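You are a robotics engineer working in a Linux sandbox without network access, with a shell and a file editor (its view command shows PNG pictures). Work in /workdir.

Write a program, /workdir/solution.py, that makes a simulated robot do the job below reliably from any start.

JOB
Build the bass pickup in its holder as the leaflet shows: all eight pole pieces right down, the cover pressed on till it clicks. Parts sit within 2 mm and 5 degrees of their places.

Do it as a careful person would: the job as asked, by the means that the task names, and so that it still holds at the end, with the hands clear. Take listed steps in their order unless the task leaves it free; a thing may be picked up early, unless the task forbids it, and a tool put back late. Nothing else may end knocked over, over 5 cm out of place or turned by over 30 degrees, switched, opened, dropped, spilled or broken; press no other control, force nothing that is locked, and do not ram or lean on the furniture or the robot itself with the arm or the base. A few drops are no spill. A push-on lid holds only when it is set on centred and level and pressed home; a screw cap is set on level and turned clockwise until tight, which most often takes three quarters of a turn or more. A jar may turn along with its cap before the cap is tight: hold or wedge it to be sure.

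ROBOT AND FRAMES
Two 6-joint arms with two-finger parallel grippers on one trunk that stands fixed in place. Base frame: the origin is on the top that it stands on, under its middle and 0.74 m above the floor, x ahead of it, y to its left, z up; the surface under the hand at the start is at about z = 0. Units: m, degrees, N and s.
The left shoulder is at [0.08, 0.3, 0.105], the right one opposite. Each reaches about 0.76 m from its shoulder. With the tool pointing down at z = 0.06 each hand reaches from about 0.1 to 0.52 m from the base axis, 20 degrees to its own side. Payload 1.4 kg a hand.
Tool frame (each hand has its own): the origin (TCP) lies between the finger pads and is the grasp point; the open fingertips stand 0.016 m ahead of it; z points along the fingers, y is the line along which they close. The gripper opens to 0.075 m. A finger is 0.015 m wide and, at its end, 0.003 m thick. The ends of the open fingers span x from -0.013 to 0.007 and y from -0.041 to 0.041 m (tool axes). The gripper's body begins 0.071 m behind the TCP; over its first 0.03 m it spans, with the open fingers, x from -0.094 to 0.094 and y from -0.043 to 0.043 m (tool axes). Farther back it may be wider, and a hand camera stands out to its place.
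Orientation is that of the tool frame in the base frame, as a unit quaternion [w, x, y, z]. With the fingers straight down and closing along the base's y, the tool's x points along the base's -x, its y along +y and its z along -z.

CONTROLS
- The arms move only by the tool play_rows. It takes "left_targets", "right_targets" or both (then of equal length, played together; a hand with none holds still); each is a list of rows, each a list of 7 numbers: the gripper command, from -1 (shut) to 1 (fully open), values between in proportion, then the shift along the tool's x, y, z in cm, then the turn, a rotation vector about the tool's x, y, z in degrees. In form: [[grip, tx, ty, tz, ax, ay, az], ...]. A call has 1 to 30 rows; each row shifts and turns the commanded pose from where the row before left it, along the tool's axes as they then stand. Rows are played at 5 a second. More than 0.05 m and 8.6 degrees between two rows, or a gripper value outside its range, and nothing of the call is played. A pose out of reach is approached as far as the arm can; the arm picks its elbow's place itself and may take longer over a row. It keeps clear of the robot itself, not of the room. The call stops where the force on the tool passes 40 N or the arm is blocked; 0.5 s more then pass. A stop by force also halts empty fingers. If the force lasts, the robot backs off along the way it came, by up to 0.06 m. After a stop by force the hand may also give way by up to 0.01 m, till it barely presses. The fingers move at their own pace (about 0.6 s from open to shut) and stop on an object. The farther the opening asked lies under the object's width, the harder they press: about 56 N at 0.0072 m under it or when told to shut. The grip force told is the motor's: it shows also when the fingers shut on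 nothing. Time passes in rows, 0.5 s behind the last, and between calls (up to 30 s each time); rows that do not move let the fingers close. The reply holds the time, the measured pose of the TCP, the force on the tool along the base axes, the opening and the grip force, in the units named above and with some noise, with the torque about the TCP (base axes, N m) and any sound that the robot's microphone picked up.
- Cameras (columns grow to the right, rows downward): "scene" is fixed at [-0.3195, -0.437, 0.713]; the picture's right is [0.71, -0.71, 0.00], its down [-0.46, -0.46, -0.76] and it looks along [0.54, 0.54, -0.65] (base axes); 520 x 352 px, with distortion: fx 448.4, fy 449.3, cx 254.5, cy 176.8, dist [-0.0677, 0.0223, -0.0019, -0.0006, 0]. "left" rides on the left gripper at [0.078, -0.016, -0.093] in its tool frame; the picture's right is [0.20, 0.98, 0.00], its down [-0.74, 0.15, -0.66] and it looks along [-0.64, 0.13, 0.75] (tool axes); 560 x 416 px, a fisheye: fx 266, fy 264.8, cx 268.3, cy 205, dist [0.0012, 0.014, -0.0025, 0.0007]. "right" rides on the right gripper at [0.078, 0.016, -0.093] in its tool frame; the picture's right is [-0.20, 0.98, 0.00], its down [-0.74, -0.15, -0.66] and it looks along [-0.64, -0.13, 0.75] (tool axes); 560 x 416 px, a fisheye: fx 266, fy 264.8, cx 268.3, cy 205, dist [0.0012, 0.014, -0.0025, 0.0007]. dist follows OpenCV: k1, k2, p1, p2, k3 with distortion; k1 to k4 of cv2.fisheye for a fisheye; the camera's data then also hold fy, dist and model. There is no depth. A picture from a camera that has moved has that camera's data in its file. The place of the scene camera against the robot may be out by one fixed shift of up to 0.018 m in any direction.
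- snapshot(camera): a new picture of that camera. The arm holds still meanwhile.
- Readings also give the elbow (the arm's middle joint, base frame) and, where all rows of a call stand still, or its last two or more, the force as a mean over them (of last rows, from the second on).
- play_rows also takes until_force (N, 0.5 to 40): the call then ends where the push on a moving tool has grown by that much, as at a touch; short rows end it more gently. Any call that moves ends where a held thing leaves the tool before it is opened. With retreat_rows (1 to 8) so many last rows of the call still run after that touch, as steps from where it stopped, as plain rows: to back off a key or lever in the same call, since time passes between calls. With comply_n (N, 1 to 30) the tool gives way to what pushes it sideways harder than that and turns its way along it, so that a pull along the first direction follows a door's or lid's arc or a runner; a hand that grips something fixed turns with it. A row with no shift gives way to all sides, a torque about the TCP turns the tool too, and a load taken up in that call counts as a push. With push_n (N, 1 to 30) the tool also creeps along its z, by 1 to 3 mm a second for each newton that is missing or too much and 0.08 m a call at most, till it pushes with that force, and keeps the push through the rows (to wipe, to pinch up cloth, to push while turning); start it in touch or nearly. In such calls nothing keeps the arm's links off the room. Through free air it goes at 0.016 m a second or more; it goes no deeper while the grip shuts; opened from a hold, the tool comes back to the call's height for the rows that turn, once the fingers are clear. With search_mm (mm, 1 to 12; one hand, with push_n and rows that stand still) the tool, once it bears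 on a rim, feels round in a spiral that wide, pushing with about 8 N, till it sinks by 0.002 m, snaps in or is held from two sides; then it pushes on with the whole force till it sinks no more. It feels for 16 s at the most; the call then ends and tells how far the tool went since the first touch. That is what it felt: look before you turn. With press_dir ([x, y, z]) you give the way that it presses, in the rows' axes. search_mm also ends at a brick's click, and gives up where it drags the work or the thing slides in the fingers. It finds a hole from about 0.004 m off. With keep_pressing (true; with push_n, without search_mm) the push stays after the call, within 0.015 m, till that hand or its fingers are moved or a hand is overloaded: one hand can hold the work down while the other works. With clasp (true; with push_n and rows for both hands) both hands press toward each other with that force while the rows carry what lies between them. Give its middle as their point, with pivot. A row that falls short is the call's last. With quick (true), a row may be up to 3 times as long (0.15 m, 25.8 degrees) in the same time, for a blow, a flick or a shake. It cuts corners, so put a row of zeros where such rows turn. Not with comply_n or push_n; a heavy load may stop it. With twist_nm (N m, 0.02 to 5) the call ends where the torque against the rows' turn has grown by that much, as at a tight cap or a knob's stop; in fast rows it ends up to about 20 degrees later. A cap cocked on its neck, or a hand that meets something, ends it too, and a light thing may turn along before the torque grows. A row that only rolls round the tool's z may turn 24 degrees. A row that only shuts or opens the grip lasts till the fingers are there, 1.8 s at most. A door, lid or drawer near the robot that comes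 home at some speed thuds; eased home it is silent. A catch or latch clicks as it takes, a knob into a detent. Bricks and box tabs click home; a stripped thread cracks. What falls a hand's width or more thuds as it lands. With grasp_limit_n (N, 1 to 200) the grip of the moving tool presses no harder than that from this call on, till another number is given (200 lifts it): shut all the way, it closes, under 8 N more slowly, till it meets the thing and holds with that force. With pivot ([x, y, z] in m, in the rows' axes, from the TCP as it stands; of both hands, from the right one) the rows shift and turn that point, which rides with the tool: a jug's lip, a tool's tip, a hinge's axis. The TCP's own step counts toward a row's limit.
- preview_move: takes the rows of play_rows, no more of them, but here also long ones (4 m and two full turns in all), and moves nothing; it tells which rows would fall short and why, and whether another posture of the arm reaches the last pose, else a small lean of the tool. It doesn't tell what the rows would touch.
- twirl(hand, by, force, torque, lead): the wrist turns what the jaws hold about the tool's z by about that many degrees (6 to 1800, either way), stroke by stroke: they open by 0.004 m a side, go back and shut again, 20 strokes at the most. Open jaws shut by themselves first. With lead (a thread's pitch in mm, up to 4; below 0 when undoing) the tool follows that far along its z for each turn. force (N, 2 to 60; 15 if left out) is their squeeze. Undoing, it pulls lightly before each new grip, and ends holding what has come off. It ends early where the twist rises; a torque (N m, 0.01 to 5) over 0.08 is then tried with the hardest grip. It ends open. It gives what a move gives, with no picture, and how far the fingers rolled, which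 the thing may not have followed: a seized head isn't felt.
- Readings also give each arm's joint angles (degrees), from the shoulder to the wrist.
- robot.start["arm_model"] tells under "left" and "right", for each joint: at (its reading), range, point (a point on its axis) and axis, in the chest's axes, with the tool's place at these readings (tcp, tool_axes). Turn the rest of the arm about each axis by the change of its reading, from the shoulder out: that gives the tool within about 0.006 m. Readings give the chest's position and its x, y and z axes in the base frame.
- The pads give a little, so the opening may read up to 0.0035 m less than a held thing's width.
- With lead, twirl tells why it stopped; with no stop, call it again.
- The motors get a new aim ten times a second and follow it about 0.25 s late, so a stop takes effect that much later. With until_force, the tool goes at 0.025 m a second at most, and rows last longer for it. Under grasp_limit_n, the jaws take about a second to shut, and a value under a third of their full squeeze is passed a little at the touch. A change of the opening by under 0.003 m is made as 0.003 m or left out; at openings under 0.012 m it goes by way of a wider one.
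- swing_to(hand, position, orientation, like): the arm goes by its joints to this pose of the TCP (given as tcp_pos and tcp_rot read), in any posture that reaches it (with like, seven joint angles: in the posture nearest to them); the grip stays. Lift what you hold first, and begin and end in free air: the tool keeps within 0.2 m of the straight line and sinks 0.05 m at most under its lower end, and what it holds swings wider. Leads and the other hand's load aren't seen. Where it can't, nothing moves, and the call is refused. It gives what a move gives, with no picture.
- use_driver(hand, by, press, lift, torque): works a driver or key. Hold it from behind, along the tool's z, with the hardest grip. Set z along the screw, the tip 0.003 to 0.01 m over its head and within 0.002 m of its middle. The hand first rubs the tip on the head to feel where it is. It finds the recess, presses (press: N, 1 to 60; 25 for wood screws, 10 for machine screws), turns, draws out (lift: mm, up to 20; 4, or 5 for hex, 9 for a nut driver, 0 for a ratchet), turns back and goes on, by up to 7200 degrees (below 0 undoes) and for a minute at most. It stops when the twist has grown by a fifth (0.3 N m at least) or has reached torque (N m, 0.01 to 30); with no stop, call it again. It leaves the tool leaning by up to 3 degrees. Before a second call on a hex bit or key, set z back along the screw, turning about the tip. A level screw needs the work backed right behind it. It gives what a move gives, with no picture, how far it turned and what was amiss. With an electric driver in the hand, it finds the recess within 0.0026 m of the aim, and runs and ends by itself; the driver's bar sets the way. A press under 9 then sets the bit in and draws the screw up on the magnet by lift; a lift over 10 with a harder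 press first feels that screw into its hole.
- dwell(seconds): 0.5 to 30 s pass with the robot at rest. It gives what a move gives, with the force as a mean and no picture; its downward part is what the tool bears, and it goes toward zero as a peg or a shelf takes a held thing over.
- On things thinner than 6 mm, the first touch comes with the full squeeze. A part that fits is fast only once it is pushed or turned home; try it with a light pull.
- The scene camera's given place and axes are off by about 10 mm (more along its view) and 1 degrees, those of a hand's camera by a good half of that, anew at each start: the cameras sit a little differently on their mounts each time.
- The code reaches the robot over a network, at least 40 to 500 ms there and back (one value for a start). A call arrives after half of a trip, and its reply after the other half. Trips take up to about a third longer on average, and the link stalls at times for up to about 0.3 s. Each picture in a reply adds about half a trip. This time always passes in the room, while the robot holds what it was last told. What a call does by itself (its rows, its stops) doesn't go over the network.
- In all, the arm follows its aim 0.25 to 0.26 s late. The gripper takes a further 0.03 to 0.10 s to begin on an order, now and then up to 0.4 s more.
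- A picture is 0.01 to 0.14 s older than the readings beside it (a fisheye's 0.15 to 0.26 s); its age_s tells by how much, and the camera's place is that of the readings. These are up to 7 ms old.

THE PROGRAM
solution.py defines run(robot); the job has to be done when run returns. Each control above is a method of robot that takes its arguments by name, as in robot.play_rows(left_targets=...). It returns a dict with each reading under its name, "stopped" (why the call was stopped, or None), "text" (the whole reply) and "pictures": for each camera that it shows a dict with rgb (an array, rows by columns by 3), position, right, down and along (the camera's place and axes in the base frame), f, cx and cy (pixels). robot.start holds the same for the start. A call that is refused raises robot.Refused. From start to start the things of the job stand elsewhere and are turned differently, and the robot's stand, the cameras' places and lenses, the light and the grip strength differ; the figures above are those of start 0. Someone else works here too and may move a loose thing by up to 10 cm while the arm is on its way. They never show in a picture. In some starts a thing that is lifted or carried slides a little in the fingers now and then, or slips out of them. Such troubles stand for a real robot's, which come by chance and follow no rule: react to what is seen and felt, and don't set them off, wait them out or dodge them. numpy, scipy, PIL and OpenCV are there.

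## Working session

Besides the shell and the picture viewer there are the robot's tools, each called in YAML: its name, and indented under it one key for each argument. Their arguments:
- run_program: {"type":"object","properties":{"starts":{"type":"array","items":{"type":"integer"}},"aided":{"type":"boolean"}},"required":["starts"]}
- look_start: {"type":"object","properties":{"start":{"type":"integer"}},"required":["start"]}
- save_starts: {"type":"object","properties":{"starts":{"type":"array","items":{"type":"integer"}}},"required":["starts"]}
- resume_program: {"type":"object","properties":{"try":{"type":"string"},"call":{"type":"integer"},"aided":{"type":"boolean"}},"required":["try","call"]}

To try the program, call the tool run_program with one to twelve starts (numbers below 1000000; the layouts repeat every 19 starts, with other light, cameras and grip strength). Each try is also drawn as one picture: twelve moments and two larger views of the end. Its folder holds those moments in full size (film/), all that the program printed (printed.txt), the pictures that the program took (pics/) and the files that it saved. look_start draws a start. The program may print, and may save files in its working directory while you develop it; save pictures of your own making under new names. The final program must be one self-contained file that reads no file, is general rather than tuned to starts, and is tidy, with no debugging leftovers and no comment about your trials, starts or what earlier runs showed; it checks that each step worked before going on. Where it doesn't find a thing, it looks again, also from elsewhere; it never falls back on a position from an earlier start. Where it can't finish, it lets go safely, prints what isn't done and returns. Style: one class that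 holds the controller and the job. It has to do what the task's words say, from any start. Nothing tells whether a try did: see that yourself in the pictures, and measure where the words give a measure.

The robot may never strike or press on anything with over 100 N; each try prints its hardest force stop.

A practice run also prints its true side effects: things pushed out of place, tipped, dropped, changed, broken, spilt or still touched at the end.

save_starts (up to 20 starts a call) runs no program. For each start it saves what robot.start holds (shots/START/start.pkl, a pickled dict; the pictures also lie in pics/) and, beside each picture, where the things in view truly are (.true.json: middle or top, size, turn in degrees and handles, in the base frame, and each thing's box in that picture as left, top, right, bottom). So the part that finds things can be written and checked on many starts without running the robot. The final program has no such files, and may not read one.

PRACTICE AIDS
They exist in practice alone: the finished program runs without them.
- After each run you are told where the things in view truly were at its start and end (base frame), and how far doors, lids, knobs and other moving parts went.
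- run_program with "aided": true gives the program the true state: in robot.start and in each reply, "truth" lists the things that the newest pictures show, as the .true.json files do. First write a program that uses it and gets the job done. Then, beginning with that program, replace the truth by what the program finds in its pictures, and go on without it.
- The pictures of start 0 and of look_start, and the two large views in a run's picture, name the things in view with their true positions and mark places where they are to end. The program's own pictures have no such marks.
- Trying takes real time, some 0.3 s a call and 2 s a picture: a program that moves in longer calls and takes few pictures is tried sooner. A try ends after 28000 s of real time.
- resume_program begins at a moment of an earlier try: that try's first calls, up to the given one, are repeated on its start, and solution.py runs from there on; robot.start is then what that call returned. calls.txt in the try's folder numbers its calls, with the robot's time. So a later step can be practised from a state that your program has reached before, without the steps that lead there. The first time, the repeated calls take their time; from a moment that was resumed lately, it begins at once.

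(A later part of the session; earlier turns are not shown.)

```bash
cd /workdir; ls runs | tail -12; for d in runs/026_start*; do echo == $d; grep -E "CARRY|SETBACK|STOP|Error|Trace" $d/log.txt | cut -c1-260; done
```

```text
025_start45
025_start56
025_start57
025_start58
025_start62
026_start36
026_start37
026_start39
026_start4
026_start45
026_start56
026_start57
== runs/026_start36
 37 CARRY 7.500 40 33.300 25.400 [0.48 0.33 0.68 0.  ] [ 0.52 -0.4   0.45  0.  ] [0.42 0.11 0.63 0.  ] [ 0.98 -0.28  0.43 -1.  ] [ 1.21 -0.16  0.29  1.  ] [ 0.91 -0.05  0.52 -1.  ] [0.64 0.58 1.13 1.  ]
 60 CARRY 2.000 200 55.000 25.900 [ 0.48 -0.01  0.39  0.  ] [-0.47 -1.21 -0.32  0.  ] [0.15 0.8  0.18 0.  ] [-0.27  0.21 -0.29 -1.  ] [ 0.59  1.06 -0.11  0.  ] [ 0.08  1.67 -0.3   0.  ] [ 0.11  0.44 -0.09  0.  ]
 90 CARRY 2.000 40 32.500 25.500 [0.02 0.66 0.67 0.  ] [ 0.19 -0.07  0.93  0.  ] [ 0.21 -1.04  0.36 -1.  ] [0.39 0.13 0.63 0.  ] [0.59 0.21 0.51 0.  ] [1.   0.46 0.62 0.  ] [0.57 0.84 0.28 0.  ]
111 CARRY 7.500 200 54.600 25.600 [ 0.82  0.58 -0.18  0.  ] [ 0.39 -0.4   0.21  0.  ] [ 0.09  0.04 -0.01 -1.  ] [-0.86  0.43  0.7   1.  ] [0.32 0.71 0.63 0.  ] [-0.29 -0.17  0.16  1.  ] [ 0.52  1.15 -0.03 -1.  ]
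135 CARRY 7.500 40 32.300 25.800 [ 0.51 -0.12 -0.07  0.  ] [-0.06 -0.25  0.94  0.  ] [ 0.04 -0.07  0.76  0.  ] [ 0.67 -0.34  0.21  0.  ] [ 0.46  0.67  0.55 -1.  ] [ 0.01 -0.26  0.54 -1.  ] [0.34 0.27 0.21 0.  ]
160 CARRY 2.000 200 54.700 26.600 [0.17 0.37 0.8  0.  ] [-0.07  0.55  0.31  0.  ] [-0.2   2.77  0.94  1.  ] [-0.21 -0.33  0.22 -2.  ] [-0.26  1.39  0.17  1.  ] [0.1  0.5  0.37 0.  ] [-0.28 -0.23  0.08  0.  ]
184 CARRY 2.000 40 32.900 26.400 [ 0.33 -0.28  0.22  0.  ] [0.98 0.14 2.71 0.  ] [ 0.58 -0.41  2.91  1.  ] [0.88 0.26 2.09 0.  ] [0.97 0.17 2.37 0.  ] [1.73 0.99 2.38 0.  ] [1.4  0.9  2.44 0.  ]
212 CARRY 7.500 200 54.900 25.900 [ 1.   -0.62  0.38  1.  ] [ 0.01 -1.51  0.04  0.  ] [0.3  0.75 0.27 2.  ] [ 0.14 -0.63  0.62  0.  ] [ 0.25 -0.77  0.16  2.  ] [ 0.48  0.59 -0.02 -1.  ] [0.69 0.43 0.41 2.  ]
235    STOP stopped in row 6 (left hand): the held thing left the tool; the commanded pose is now the measured one
236 CARRY 7.500 40 SETBACK a part slipped out of the fingers
251 CARRY 2.000 200 55.200 26.800 [0.21 0.15 0.26 0.  ] [-0.83 -0.53  0.4   1.  ] [-0.09  0.53 -0.36 -1.  ] [-0.14  0.23 -0.54  1.  ] [ 1.17  0.96  0.21 -1.  ] [ 0.22 -0.19 -0.49  1.  ] [ 0.51  0.26  0.04 -1.  ]
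274 CARRY 2.000 40 32.600 26.800 [-0.06 -0.07 -0.15 -1.  ] [ 0.12 -0.97 -0.74  0.  ] [-0.09  0.19 -0.19 -1.  ] [-0.28 -1.02 -0.09  1.  ] [-0.53 -0.26 -0.01 -2.  ] [1.6  0.24 1.76 0.  ] [ 0.5  -1.49  2.16 -2.  ]
295 CARRY 7.500 200 55.000 26.800 [-0.24  0.09  0.6   0.  ] [ 0.1  -0.16  0.41  0.  ] [-0.53 -0.01  0.18  0.  ] [0.97 0.57 0.77 0.  ] [-0.33 -0.07  0.54  0.  ] [-0.21 -0.57  0.37  0.  ] [-0.12  0.31  0.25 -1.  ]
== runs/026_start37
 33 CARRY 7.500 40 33.600 24.100 [-0.   -0.18  0.78  0.  ] [0.06 0.01 0.68 0.  ] [-0.12 -0.35 -0.02  0.  ] [-0.34 -0.69  0.21  0.  ] [ 0.69 -0.14 -0.17  0.  ] [ 0.39 -0.4   0.15 -1.  ] [ 0.46 -0.48  0.58  0.  ]
 57 CARRY 2.000 200 56.200 23.900 [ 0.6  -0.09 -0.45  0.  ] [ 0.31  0.51  0.05 -1.  ] [ 0.46  0.88 -0.12  0.  ] [-0.48  0.33  0.19 -1.  ] [-0.18  1.29 -0.38  1.  ] [ 0.38  0.6  -0.16 -1.  ] [0.34 0.91 0.13 0.  ]
 80 CARRY 2.000 40 33.300 24.800 [ 0.89  0.45 -0.15 -1.  ] [ 0.62  0.39  0.68 -1.  ] [1.3 0.7 0.2 0. ] [-0.31  0.48 -0.27 -1.  ] [1.2  0.67 2.17 0.  ] [ 0.34  0.17  1.5  -1.  ] [ 1.05 -0.52  1.25  0.  ]
101 CARRY 7.500 200 55.900 24.500 [0.5  0.17 0.37 0.  ] [-0.03  0.63 -0.15  0.  ] [0.23 0.3  2.43 0.  ] [1.07 0.44 2.52 0.  ] [ 0.82 -0.12  1.89  0.  ] [-0.01  0.68  2.01 -1.  ] [1.14 0.73 2.13 0.  ]
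124 CARRY 7.500 40 32.700 24.300 [-0.81  0.42  0.09  0.  ] [-0.62 -0.27 -0.16  0.  ] [-0.23 -0.1  -0.22  0.  ] [-0.88 -0.39  0.5   0.  ] [-0.94 -0.4  -0.17  0.  ] [-0.83  0.    0.24  0.  ] [0.67 0.34 2.71 0.  ]
145 CARRY 2.000 200 56.200 24.400 [0.03 0.23 0.57 0.  ] [-0.58  0.25  0.29  1.  ] [0.67 0.65 0.32 0.  ] [0.62 0.59 0.36 0.  ] [1.28 0.34 0.03 0.  ] [ 0.31 -0.14 -0.31  0.  ] [1.38 0.79 0.02 0.  ]
167 CARRY 2.000 40 33.400 25.200 [ 0.42  0.45 -0.62  0.  ] [ 0.44  0.13 -0.3   1.  ] [ 0.94  0.14 -0.43 -1.  ] [ 0.84  0.66 -0.81  0.  ] [ 0.17  0.46  0.4  -1.  ] [1.04 0.41 1.06 0.  ] [ 0.75 -0.18  0.25  0.  ]
189 CARRY 7.500 200 56.100 24.400 [ 0.02 -0.31 -0.01  0.  ] [ 0.33 -0.16 -0.18  0.  ] [ 0.7  -0.08 -0.54  0.  ] [ 0.7  -0.26 -0.51  1.  ] [ 1.04 -0.16  0.14  0.  ] [ 0.39 -0.25 -0.07  1.  ] [ 0.83 -0.64 -0.27  1.  ]
213 CARRY 7.500 40 33.200 24.400 [-0.42  0.35 -0.59  0.  ] [-0.64  0.14 -0.41  0.  ] [-0.42  0.18 -0.66  0.  ] [-0.15  0.84 -0.11  0.  ] [-1.18  0.13 -0.78 -1.  ] [ 0.05 -0.11 -0.47  0.  ] [-0.71  0.46 -0.63 -1.  ]
234 CARRY 2.000 200 56.200 23.900 [ 0.03 -0.42  0.52  0.  ] [-0.91  0.02  0.67  0.  ] [-0.56 -0.16  0.25 -1.  ] [0.01 0.57 0.21 0.  ] [0.07 0.4  0.39 0.  ] [0.62 0.13 0.56 0.  ] [-0.26  0.22  0.54  0.  ]
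255 CARRY 2.000 40 32.900 23.800 [-0.16  0.8  -0.31 -1.  ] [ 1.18  0.44 -0.19  0.  ] [ 0.85  0.09 -0.3  -1.  ] [-0.17  0.29  0.26 -1.  ] [ 0.61  0.2  -0.46 -1.  ] [-0.12  0.2   0.19  0.  ] [ 0.58  0.83  0.23 -1.  ]
277 CARRY 7.500 200 56.500 24.000 [ 0.07 -0.41 -0.68  0.  ] [ 0.43 -0.3   0.33  0.  ] [-0.01 -0.42 -0.5   0.  ] [-0.16 -0.43 -0.08 -1.  ] [ 0.45 -0.04  0.32  0.  ] [ 0.22 -0.06  0.46  0.  ] [ 0.19 -0.43 -0.37  1.  ]
== runs/026_start39
 37 CARRY 7.500 40 34.600 23.400 [0.25 0.11 0.06 0.  ] [-0.65  0.24  1.27  0.  ] [-0.29 -0.36  1.62 -1.  ] [-0.15 -0.24  1.45  0.  ] [-0.51 -0.16  1.74  0.  ] [-0.13 -0.65  1.8  -1.  ] [-0.97  0.43  1.02  0.  ]
 58 CARRY 2.000 200 59.100 23.400 [-0.05  0.21  0.4   0.  ] [-0.02 -0.91 -0.37  0.  ] [-0.72  1.26  0.29 -1.  ] [-0.    0.26 -0.52  0.  ] [-0.19  0.15  0.03  0.  ] [ 0.57 -0.11 -0.17 -1.  ] [-0.13  0.78 -0.42  0.  ]
 80 CARRY 2.000 40 34.800 23.400 [0.14 0.13 0.49 0.  ] [ 0.91 -0.55  0.59 -1.  ] [0.2  0.42 0.47 0.  ] [ 0.5  -0.22  0.24  0.  ] [ 0.29  0.93  0.64 -1.  ] [ 1.36 -0.77  0.29 -1.  ] [1.36 0.49 0.67 0.  ]
105 CARRY 7.500 200 59.300 23.400 [-0.16 -0.94 -0.45  0.  ] [-0.35 -1.84 -0.23 -1.  ] [-0.76 -0.92 -0.05  0.  ] [ 0.03 -0.62 -0.75 -1.  ] [ 0.07 -0.6  -0.45  1.  ] [-0.19  0.21 -0.4  -1.  ] [-0.07 -0.67  0.13  0.  ]
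126 CARRY 7.500 40 34.800 23.600 [ 0.29 -0.37  0.07  0.  ] [0.29 0.02 2.29 1.  ] [0.12 0.18 2.63 1.  ] [ 0.15 -0.54  2.5   0.  ] [ 0.5  -1.29  2.88  0.  ] [ 0.48 -0.78  2.53  1.  ] [ 0.81 -0.41  1.91  1.  ]
155 CARRY 2.000 200 59.100 23.500 [ 0.11  0.18 -0.17  0.  ] [ 0.75 -0.85 -0.72 -1.  ] [ 1.5   0.18 -0.1  -1.  ] [ 0.78 -0.3  -0.17  0.  ] [ 1.4  -0.   -0.25 -1.  ] [ 1.77 -0.01 -0.22  0.  ] [ 0.51  0.65 -0.61  0.  ]
176 CARRY 2.000 40 34.900 23.400 [0.05 0.33 0.22 0.  ] [-0.28  0.54  0.06  0.  ] [-0.35  0.26  0.19  0.  ] [-0.64 -0.82  0.33  0.  ] [ 0.68  0.68 -0.25  0.  ] [ 0.35 -0.59 -0.53 -1.  ] [-0.21  0.71  0.35  0.  ]
197 CARRY 7.500 200 59.100 23.500 [-0.36 -0.35 -0.51  0.  ] [-0.28  0.05 -0.67  0.  ] [-0.12 -0.52 -0.62  0.  ] [-1.2  -0.08 -0.1   0.  ] [-0.16 -0.45 -0.24  0.  ] [-0.77 -0.64 -0.07 -1.  ] [-0.35  0.46  0.04  0.  ]
219 CARRY 7.500 40 35.500 23.400 [-0.06  0.01 -0.61  0.  ] [-0.32 -0.7  -0.66  0.  ] [-0.16  0.4  -0.35  0.  ] [-0.25  0.08 -0.02  0.  ] [ 0.68 -0.71 -0.22 -1.  ] [-0.5  -0.4   0.04  0.  ] [ 0.25 -0.27 -0.15  0.  ]
243 CARRY 2.000 200 58.900 23.500 [-0.3   0.42  0.07 -1.  ] [ 0.06  0.58 -0.43  0.  ] [-0.19  0.26  0.1   0.  ] [ 0.09 -0.12  0.13  0.  ] [-0.05 -0.13 -0.05  0.  ] [ 0.26 -1.12  0.5  -1.  ] [ 0.27 -0.29 -0.04  0.  ]
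264 CARRY 2.000 40 34.700 23.400 [-0.28  0.09 -0.78 -1.  ] [-0.6  -0.58 -0.72 -1.  ] [-0.41 -0.21 -0.74  0.  ] [-0.05 -1.76 -0.82 -1.  ] [-0.76 -0.95 -0.29  0.  ] [ 0.03 -0.27 -0.69 -1.  ] [-1.41 -0.5  -0.72  0.  ]
288 CARRY 7.500 200 59.000 23.500 [-0.14 -0.05 -0.35  0.  ] [-0.42 -0.92  0.02 -1.  ] [-0.43 -0.3  -0.55  0.  ] [ 0.02  0.11 -0.86  0.  ] [ 0.44 -0.53 -0.74  0.  ] [ 0.66  0.09 -0.08  0.  ] [-0.33 -0.46 -0.54  0.  ]
== runs/026_start4
 27    STOP stopped in row 10 (left hand): the held thing left the tool; the commanded pose is now the measured one
 28 CARRY 7.500 40 SETBACK a part slipped out of the fingers
 45 CARRY 2.000 200 57.800 23.600 [-0.27  0.11  0.18  0.  ] [ 0.18 -0.63 -0.22  0.  ] [ 1.2  -0.21 -0.16  0.  ] [ 0.18 -0.62  0.48  0.  ] [1.79 0.16 0.05 1.  ] [0.61 0.39 0.52 1.  ] [0.95 0.28 0.62 0.  ]
 69 CARRY 2.000 40 34.600 23.700 [-0.41  0.03 -0.63 -1.  ] [0.56 0.43 0.2  0.  ] [ 1.52 -0.47 -0.21 -1.  ] [-0.05 -0.08 -0.7  -1.  ] [ 0.24 -1.14 -0.63  0.  ] [ 0.17 -0.35 -0.28  0.  ] [ 1.58  0.53 -0.56 -1.  ]
 91 CARRY 7.500 200 57.800 23.700 [ 0.12  0.07 -0.25  0.  ] [ 1.39 -0.23  0.22  0.  ] [ 0.48  0.06 -0.09  0.  ] [ 1.18 -0.87  0.03 -1.  ] [0.28 0.16 0.04 0.  ] [ 0.74 -0.32  0.51  0.  ] [0.76 0.25 0.22 0.  ]
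116 CARRY 7.500 40 34.200 23.600 [ 0.14 -0.11 -0.31  1.  ] [-0.14  0.24 -0.12  0.  ] [-1.64  0.21 -0.22  1.  ] [-0.36  0.12 -0.17  0.  ] [-1.1   0.07  0.11  1.  ] [-0.29  0.36  0.25  0.  ] [-0.55  0.85  0.22  1.  ]
139 CARRY 2.000 200 58.100 23.700 [-0.26  0.53 -0.23  0.  ] [-0.52 -0.32  0.31 -1.  ] [-0.32  0.57 -0.12 -1.  ] [-0.96 -0.62 -0.02  0.  ] [ 0.75  0.73 -0.07  0.  ] [-0.25 -0.93 -0.43 -1.  ] [ 0.09 -0.22 -0.15  0.  ]
160 CARRY 2.000 40 35.400 23.800 [-0.8   0.83  0.25  0.  ] [0.08 1.42 0.32 0.  ] [ 0.81  0.41 -0.02 -1.  ] [ 0.48  0.98 -0.77 -1.  ] [-0.08 -0.12  0.11  0.  ] [ 0.63  0.24 -0.34 -1.  ] [-0.5   1.22  0.05  0.  ]
174    STOP stopped in row 7 (left hand): the held thing left the tool; the commanded pose is now the measured one
175 CARRY 7.500 200 SETBACK a part slipped out of the fingers
193 CARRY 7.500 40 34.400 23.700 [ 0.04 -0.55  0.11 -1.  ] [-0.19 -1.3   0.07 -1.  ] [-0.52 -0.91  0.73 -1.  ] [-1.3  -1.35  0.06  0.  ] [ 0.84 -0.85  0.13 -1.  ] [ 0.05 -1.26  0.65  0.  ] [-0.38 -0.7   0.37 -1.  ]
217 CARRY 2.000 200 58.000 23.600 [ 0.3   0.43 -1.1   0.  ] [ 1.15  0.24 -1.09  0.  ] [ 0.67  0.28 -0.51  0.  ] [ 1.03 -0.74 -0.62  0.  ] [ 0.85 -0.19 -0.95  1.  ] [ 1.47  0.02 -0.71  0.  ] [ 0.65  0.73 -0.54  1.  ]
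238 CARRY 2.000 40 34.500 23.700 [ 0.55  0.11 -0.5   0.  ] [ 0.73  1.47 -0.63  1.  ] [ 0.87 -0.02 -0.39  0.  ] [ 0.82  1.04 -0.77  1.  ] [ 1.12 -0.76 -0.16  0.  ] [ 1.3   0.38 -0.43  0.  ] [ 0.69  0.71 -1.08  1.  ]
257    STOP stopped in row 9 (left hand): the held thing left the tool; the commanded pose is now the measured one
258 CARRY 7.500 200 SETBACK a part slipped out of the fingers [ 0.51 -0.01 -0.3   0.  ] [ 0.92  0.48 -0.1   0.  ] [ 0.71 -1.15 -0.65  0.  ] [ 0.74  0.47  0.12 -1.  ]
== runs/026_start45
 33 CARRY 2.000 40 34.700 23.800 [-0.3   0.9  -0.42  0.  ] [-0.64  0.35  0.02  0.  ] [ 0.03 -0.22 -0.9   0.  ] [ 0.5   0.64 -0.03  0.  ] [-0.4   0.52 -0.43  0.  ] [-0.13  0.1  -0.63  0.  ] [ 0.27  0.22 -0.05  0.  ]
 54 CARRY 7.500 200 58.600 24.100 [0.48 0.11 0.37 0.  ] [ 0.14  0.07 -0.03  0.  ] [0.35 1.21 0.11 0.  ] [0.66 0.12 0.45 0.  ] [-0.14  0.23 -0.05  0.  ] [ 0.85 -0.64 -0.37  0.  ] [ 0.54  0.41 -0.02  0.  ]
 75 CARRY 7.500 40 34.700 24.000 [ 0.38 -0.52  0.42  0.  ] [-0.07 -0.91 -0.04 -1.  ] [ 1.33  0.48  0.11 -1.  ] [ 0.11 -0.43 -0.07  0.  ] [ 1.   -0.37  0.41 -1.  ] [ 0.62 -0.6   0.05  0.  ] [ 0.81 -0.4   0.36 -1.  ]
 98 CARRY 2.000 200 58.800 24.000 [-0.3   0.02 -0.33  0.  ] [-0.1   0.32  0.07  0.  ] [ 0.19 -0.31 -0.26  0.  ] [0.74 0.22 0.19 0.  ] [ 0.39 -0.76 -0.02  0.  ] [ 0.25 -0.52 -0.42  0.  ] [ 0.03 -0.59 -0.35  1.  ]
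119 CARRY 2.000 40 34.100 24.000 [-1.    0.54  0.15  0.  ] [-0.86  0.39  0.01  0.  ] [-0.83  1.42  0.12  0.  ] [-0.89  1.05 -0.73  0.  ] [-0.78  0.4  -0.15 -1.  ] [-0.61  0.83 -0.1   0.  ] [-0.11  0.3  -0.37  0.  ]
142 CARRY 7.500 200 59.100 23.900 [ 0.53 -0.38 -0.42  0.  ] [-0.02  0.05  0.25 -1.  ] [0.66 0.83 0.12 0.  ] [ 0.61  0.02 -0.4   0.  ] [ 0.31 -0.85  0.49  0.  ] [ 0.18 -0.6  -0.46 -1.  ] [0.04 0.32 0.37 0.  ]
163 CARRY 7.500 40 34.800 23.900 [ 0.76  0.41 -0.52  0.  ] [ 0.49  0.54 -0.05 -1.  ] [0.74 0.34 0.14 0.  ] [ 0.03  0.18  0.49 -1.  ] [ 0.61 -0.11  0.69  0.  ] [-0.04 -0.25 -0.05 -1.  ] [ 0.96  1.04 -0.02 -1.  ]
188 CARRY 2.000 200 59.200 24.000 [-0.04  0.56 -0.26  0.  ] [ 0.4   0.39 -0.03  0.  ] [ 0.27  0.06 -0.14  0.  ] [0.58 0.19 2.4  0.  ] [0.57 0.85 2.47 0.  ] [0.37 0.77 2.37 0.  ] [1.38 0.75 3.09 0.  ]
209 CARRY 2.000 40 34.900 23.900 [-0.98 -0.26 -0.24  0.  ] [-0.41 -1.68 -0.1   0.  ] [ 0.41 -0.05 -0.14  0.  ] [-0.72 -1.25 -0.36  0.  ] [-0.83 -0.9   0.34 -1.  ] [-0.26  0.03 -0.08  1.  ] [-0.06 -0.64 -0.38 -1.  ]
230 CARRY 7.500 200 59.000 23.900 [-0.62 -0.1  -0.27  0.  ] [-0.35 -0.74  0.04  0.  ] [-0.63 -0.83 -0.35  0.  ] [ 0.   -0.82  0.07  0.  ] [-0.45 -0.52 -0.42  0.  ] [-0.76 -0.09  0.62  0.  ] [-0.39 -1.28  0.01  0.  ]
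251 CARRY 7.500 40 34.700 23.900 [-0.4   0.34  0.19  0.  ] [-0.08 -0.65 -0.29  1.  ] [-0.65 -0.55 -0.22  0.  ] [-0.58  0.05 -0.1   0.  ] [-0.28 -0.11 -0.46  0.  ] [-0.19 -0.18  0.37  1.  ] [-0.17  0.86  0.21  0.  ]
272 CARRY 2.000 200 58.700 24.300 [ 0.06  0.01 -0.8   0.  ] [-0.28 -1.16 -0.51  0.  ] [-0.02 -1.11  0.73  0.  ] [-0.55 -0.97  0.85  0.  ] [ 0.24 -0.55  0.91  0.  ] [ 0.19 -0.63  0.51  0.  ] [ 0.61 -0.7   0.85  0.  ]
== runs/026_start56
 33 CARRY 2.000 40 33.200 24.000 [ 0.75  0.32 -0.06  0.  ] [-0.17  0.23  0.14  0.  ] [ 0.64 -0.17  0.12 -1.  ] [ 0.89  0.78 -0.52 -1.  ] [ 0.72 -0.24 -0.02 -1.  ] [ 0.99  0.39 -0.93 -1.  ] [ 2.45 -0.08 -0.42 -1.  ]
 58 CARRY 7.500 200 55.700 24.100 [-0.4  -0.22 -0.29  0.  ] [-1.87 -0.3  -0.51  1.  ] [-0.28  0.49 -0.25  0.  ] [-0.72  0.42 -0.21  0.  ] [-0.57  0.59 -0.87  0.  ] [-0.83 -0.14 -0.41  0.  ] [-0.49  0.52 -1.01  0.  ]
 82 CARRY 7.500 40 33.100 25.100 [ 0.2  -0.18 -0.51  0.  ] [ 0.64  0.   -0.22 -1.  ] [ 0.96 -0.31 -0.8   0.  ] [ 0.5   0.04 -0.72 -1.  ] [ 1.3  -0.63  2.36  0.  ] [ 0.88 -0.61  2.55  0.  ] [ 0.79 -0.2   2.52  0.  ]
103 CARRY 2.000 200 56.000 25.000 [0.19 0.39 2.76 0.  ] [ 0.31 -0.53  2.11  1.  ] [-0.1   0.24  2.6  -1.  ] [0.45 0.05 2.21 1.  ] [ 0.71  0.42  1.87 -1.  ] [ 0.39 -0.58  2.64  0.  ] [ 0.37 -0.27  2.41 -1.  ]
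125 CARRY 2.000 40 32.900 24.300 [0.76 0.88 0.25 0.  ] [ 0.56  0.67  0.3  -1.  ] [ 0.46  0.18  0.48 -1.  ] [ 1.07  0.88  0.2  -1.  ] [ 0.13  0.91  0.2  -1.  ] [-0.2   0.7   0.02  0.  ] [ 1.15 -0.14  0.29 -1.  ]
146 CARRY 7.500 200 55.800 24.200 [ 0.1   0.94 -0.14  1.  ] [-0.48  0.4  -0.9   0.  ] [-0.23  0.61 -0.57  0.  ] [ 0.68 -0.09 -0.05  1.  ] [-0.45 -0.16 -0.35  0.  ] [0.7  0.55 0.   1.  ] [-1.08  0.34 -0.02  0.  ]
170 CARRY 7.500 40 33.900 24.300 [ 0.19 -0.05 -0.45  0.  ] [-0.98 -0.67  0.23 -1.  ] [ 0.71  0.47 -0.17  0.  ] [0.53 0.14 0.13 0.  ] [-0.44 -0.71  0.22  0.  ] [ 0.67 -0.48  0.5  -1.  ] [-0.17  0.29 -0.    1.  ]
192 CARRY 2.000 200 55.600 24.700 [0.85 0.53 0.41 0.  ] [1.19 0.2  0.54 0.  ] [0.35 0.49 0.33 0.  ] [ 1.23  0.28 -0.01  1.  ] [ 0.87 -0.02  0.3   0.  ] [ 1.07 -0.38  0.17  0.  ] [ 1.35  0.97 -0.    0.  ]
215 CARRY 2.000 40 38.600 24.800 [-0.12  0.42 -0.47  0.  ] [-0.63  0.33  0.69  1.  ] [-0.12 -0.08 -0.24  0.  ] [1.21 0.48 0.08 0.  ] [-0.35  0.7   0.3   0.  ] [-1.19 -0.01 -0.05  0.  ] [-0.04 -0.1   0.16  0.  ]
238 CARRY 7.500 200 56.500 25.100 [-0.01  0.08 -0.57 -1.  ] [ 0.88 -0.3   0.13  0.  ] [ 0.28 -0.08 -0.18  0.  ] [ 1.96  0.72 -0.56  0.  ] [-0.19 -0.01  0.18  1.  ] [-0.1  -0.05 -0.53 -2.  ] [-0.1  -0.31  0.37  0.  ]
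259 CARRY 7.500 40 32.800 24.100 [-0.49 -0.19 -0.69  0.  ] [ 0.75  0.06 -0.4   1.  ] [-0.45 -0.6  -0.59 -1.  ] [ 1.04  0.1  -0.38  0.  ] [ 0.39 -0.04 -0.02  0.  ] [ 0.78 -0.42  0.15  1.  ] [ 0.07 -0.87 -0.61 -1.  ]
281 CARRY 2.000 200 56.300 24.500 [-0.36  0.97 -0.04  0.  ] [-0.48  0.5  -1.07  0.  ] [-0.57  0.76 -0.43 -1.  ] [0.8  0.96 3.77 2.  ] [-0.55  0.18  4.5   0.  ] [0.07 0.41 3.8  1.  ] [-0.17  1.04  3.49  0.  ]
== runs/026_start57
 35 CARRY 2.000 40 33.800 23.900 [-0.68  0.39  0.06  0.  ] [-0.64  0.45 -0.02  0.  ] [-0.56 -0.31  0.37  0.  ] [-0.29  0.57  0.25  1.  ] [ 0.48 -0.38  0.4   0.  ] [-0.94  0.29  0.08  0.  ] [0.4  0.82 0.13 0.  ]
 37    STOP stopped in row 7 (left hand): the held thing left the tool; the commanded pose is now the measured one
 38 CARRY 2.000 40 SETBACK a part slipped out of the fingers [-0.68  0.39  0.06  0.  ] [-0.64  0.45 -0.02  0.  ] [-0.56 -0.31  0.37  0.  ] [-0.29  0.57  0.25  1.  ] [ 0.48 -0.38  0.4   0.  ] [-0.94  0.29  0.08  0.  ] [0.4  0.82 0.13 0.  ]
 53 CARRY 7.500 200 55.700 24.100 [ 0.06 -0.29  0.43 -1.  ] [-1.16  0.61  0.35  0.  ] [-0.26 -0.64  0.01 -1.  ] [-1.02  0.53  0.25 -1.  ] [-0.06 -0.27  0.18 -1.  ] [-0.37  0.29  1.11  0.  ] [ 0.04  0.08  2.   -1.  ]
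 75 CARRY 7.500 40 33.300 23.900 [ 0.83  0.04 -0.06  0.  ] [ 0.85 -0.03 -0.4   0.  ] [0.91 0.54 1.36 1.  ] [ 0.82  0.1   1.25 -1.  ] [ 0.21 -0.29  1.    1.  ] [ 0.79 -0.    0.97  1.  ] [ 0.31 -0.23  0.88  0.  ]
 96 CARRY 2.000 200 55.400 24.000 [ 0.05 -0.6  -0.05  0.  ] [-0.46 -1.04 -0.31  0.  ] [ 0.33 -0.57 -0.11  0.  ] [-0.3  -0.89  0.43  0.  ] [-0.07 -0.52  0.66  1.  ] [ 0.56 -0.72  0.54  0.  ] [ 0.4  -0.3  -0.08  1.  ]
118 CARRY 2.000 40 33.000 23.900 [-0.12  0.07 -0.13  0.  ] [-0.15 -0.24  0.19  1.  ] [0.45 0.1  0.1  0.  ] [-0.49  0.03  0.5   0.  ] [ 0.01 -0.22  0.21  1.  ] [ 0.19  0.43 -0.07  1.  ] [ 0.12 -0.24  0.29  1.  ]
139 CARRY 7.500 200 56.500 24.000 [0.06 0.08 0.46 0.  ] [ 0.03 -0.48 -0.72  0.  ] [-0.74 -0.26  0.19  1.  ] [-0.26 -0.61 -0.12  0.  ] [-0.7   0.34  0.04  0.  ] [ 0.38  0.07 -0.42  0.  ] [-0.28 -0.39  0.33  1.  ]
163 CARRY 7.500 40 33.800 24.000 [-0.62 -0.13  0.46  0.  ] [-0.36  0.2   0.76  1.  ] [-1.5  -0.06 -0.11  1.  ] [-0.09  0.12  0.47  0.  ] [-0.63  0.24  0.24  1.  ] [-0.41 -0.31  0.57  0.  ] [-1.33  0.3   0.54  1.  ]
186 CARRY 2.000 200 56.000 23.900 [0.21 0.2  0.43 0.  ] [-0.44  0.25  0.54  0.  ] [ 1.19  0.47 -0.26  0.  ] [-0.12 -0.39  0.54  1.  ] [ 1.02 -0.39  0.16  0.  ] [0.48 0.14 0.94 0.  ] [ 0.47 -0.33  0.48  0.  ]
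207 CARRY 2.000 40 33.300 23.900 [ 0.01 -0.1   0.27  1.  ] [-0.44  0.34  0.3   0.  ] [-0.51  0.4  -0.31  1.  ] [-0.01 -0.35  0.1   0.  ] [0.23 0.08 0.41 1.  ] [-0.56  0.45  0.43  0.  ] [ 0.2  -0.05  0.77  1.  ]
224    STOP stopped in row 10 (left hand): the held thing left the tool; the commanded pose is now the measured one
225 CARRY 7.500 200 SETBACK a part slipped out of the fingers [-0.04 -0.04 -0.08  0.  ] [-0.64 -0.23 -0.38 -1.  ]
229 CARRY 7.500 40 SETBACK the coil is gone
245 CARRY 2.000 200 56.100 23.900 [ 0.56 -0.42  0.27  0.  ] [ 0.76 -0.18  0.42 -1.  ] [ 0.62 -0.4  -0.27  0.  ] [ 0.56 -0.61  0.16  0.  ] [0.11 0.3  0.11 0.  ] [ 0.23 -0.2  -0.44  0.  ] [0.03 0.1  0.54 0.  ]
```

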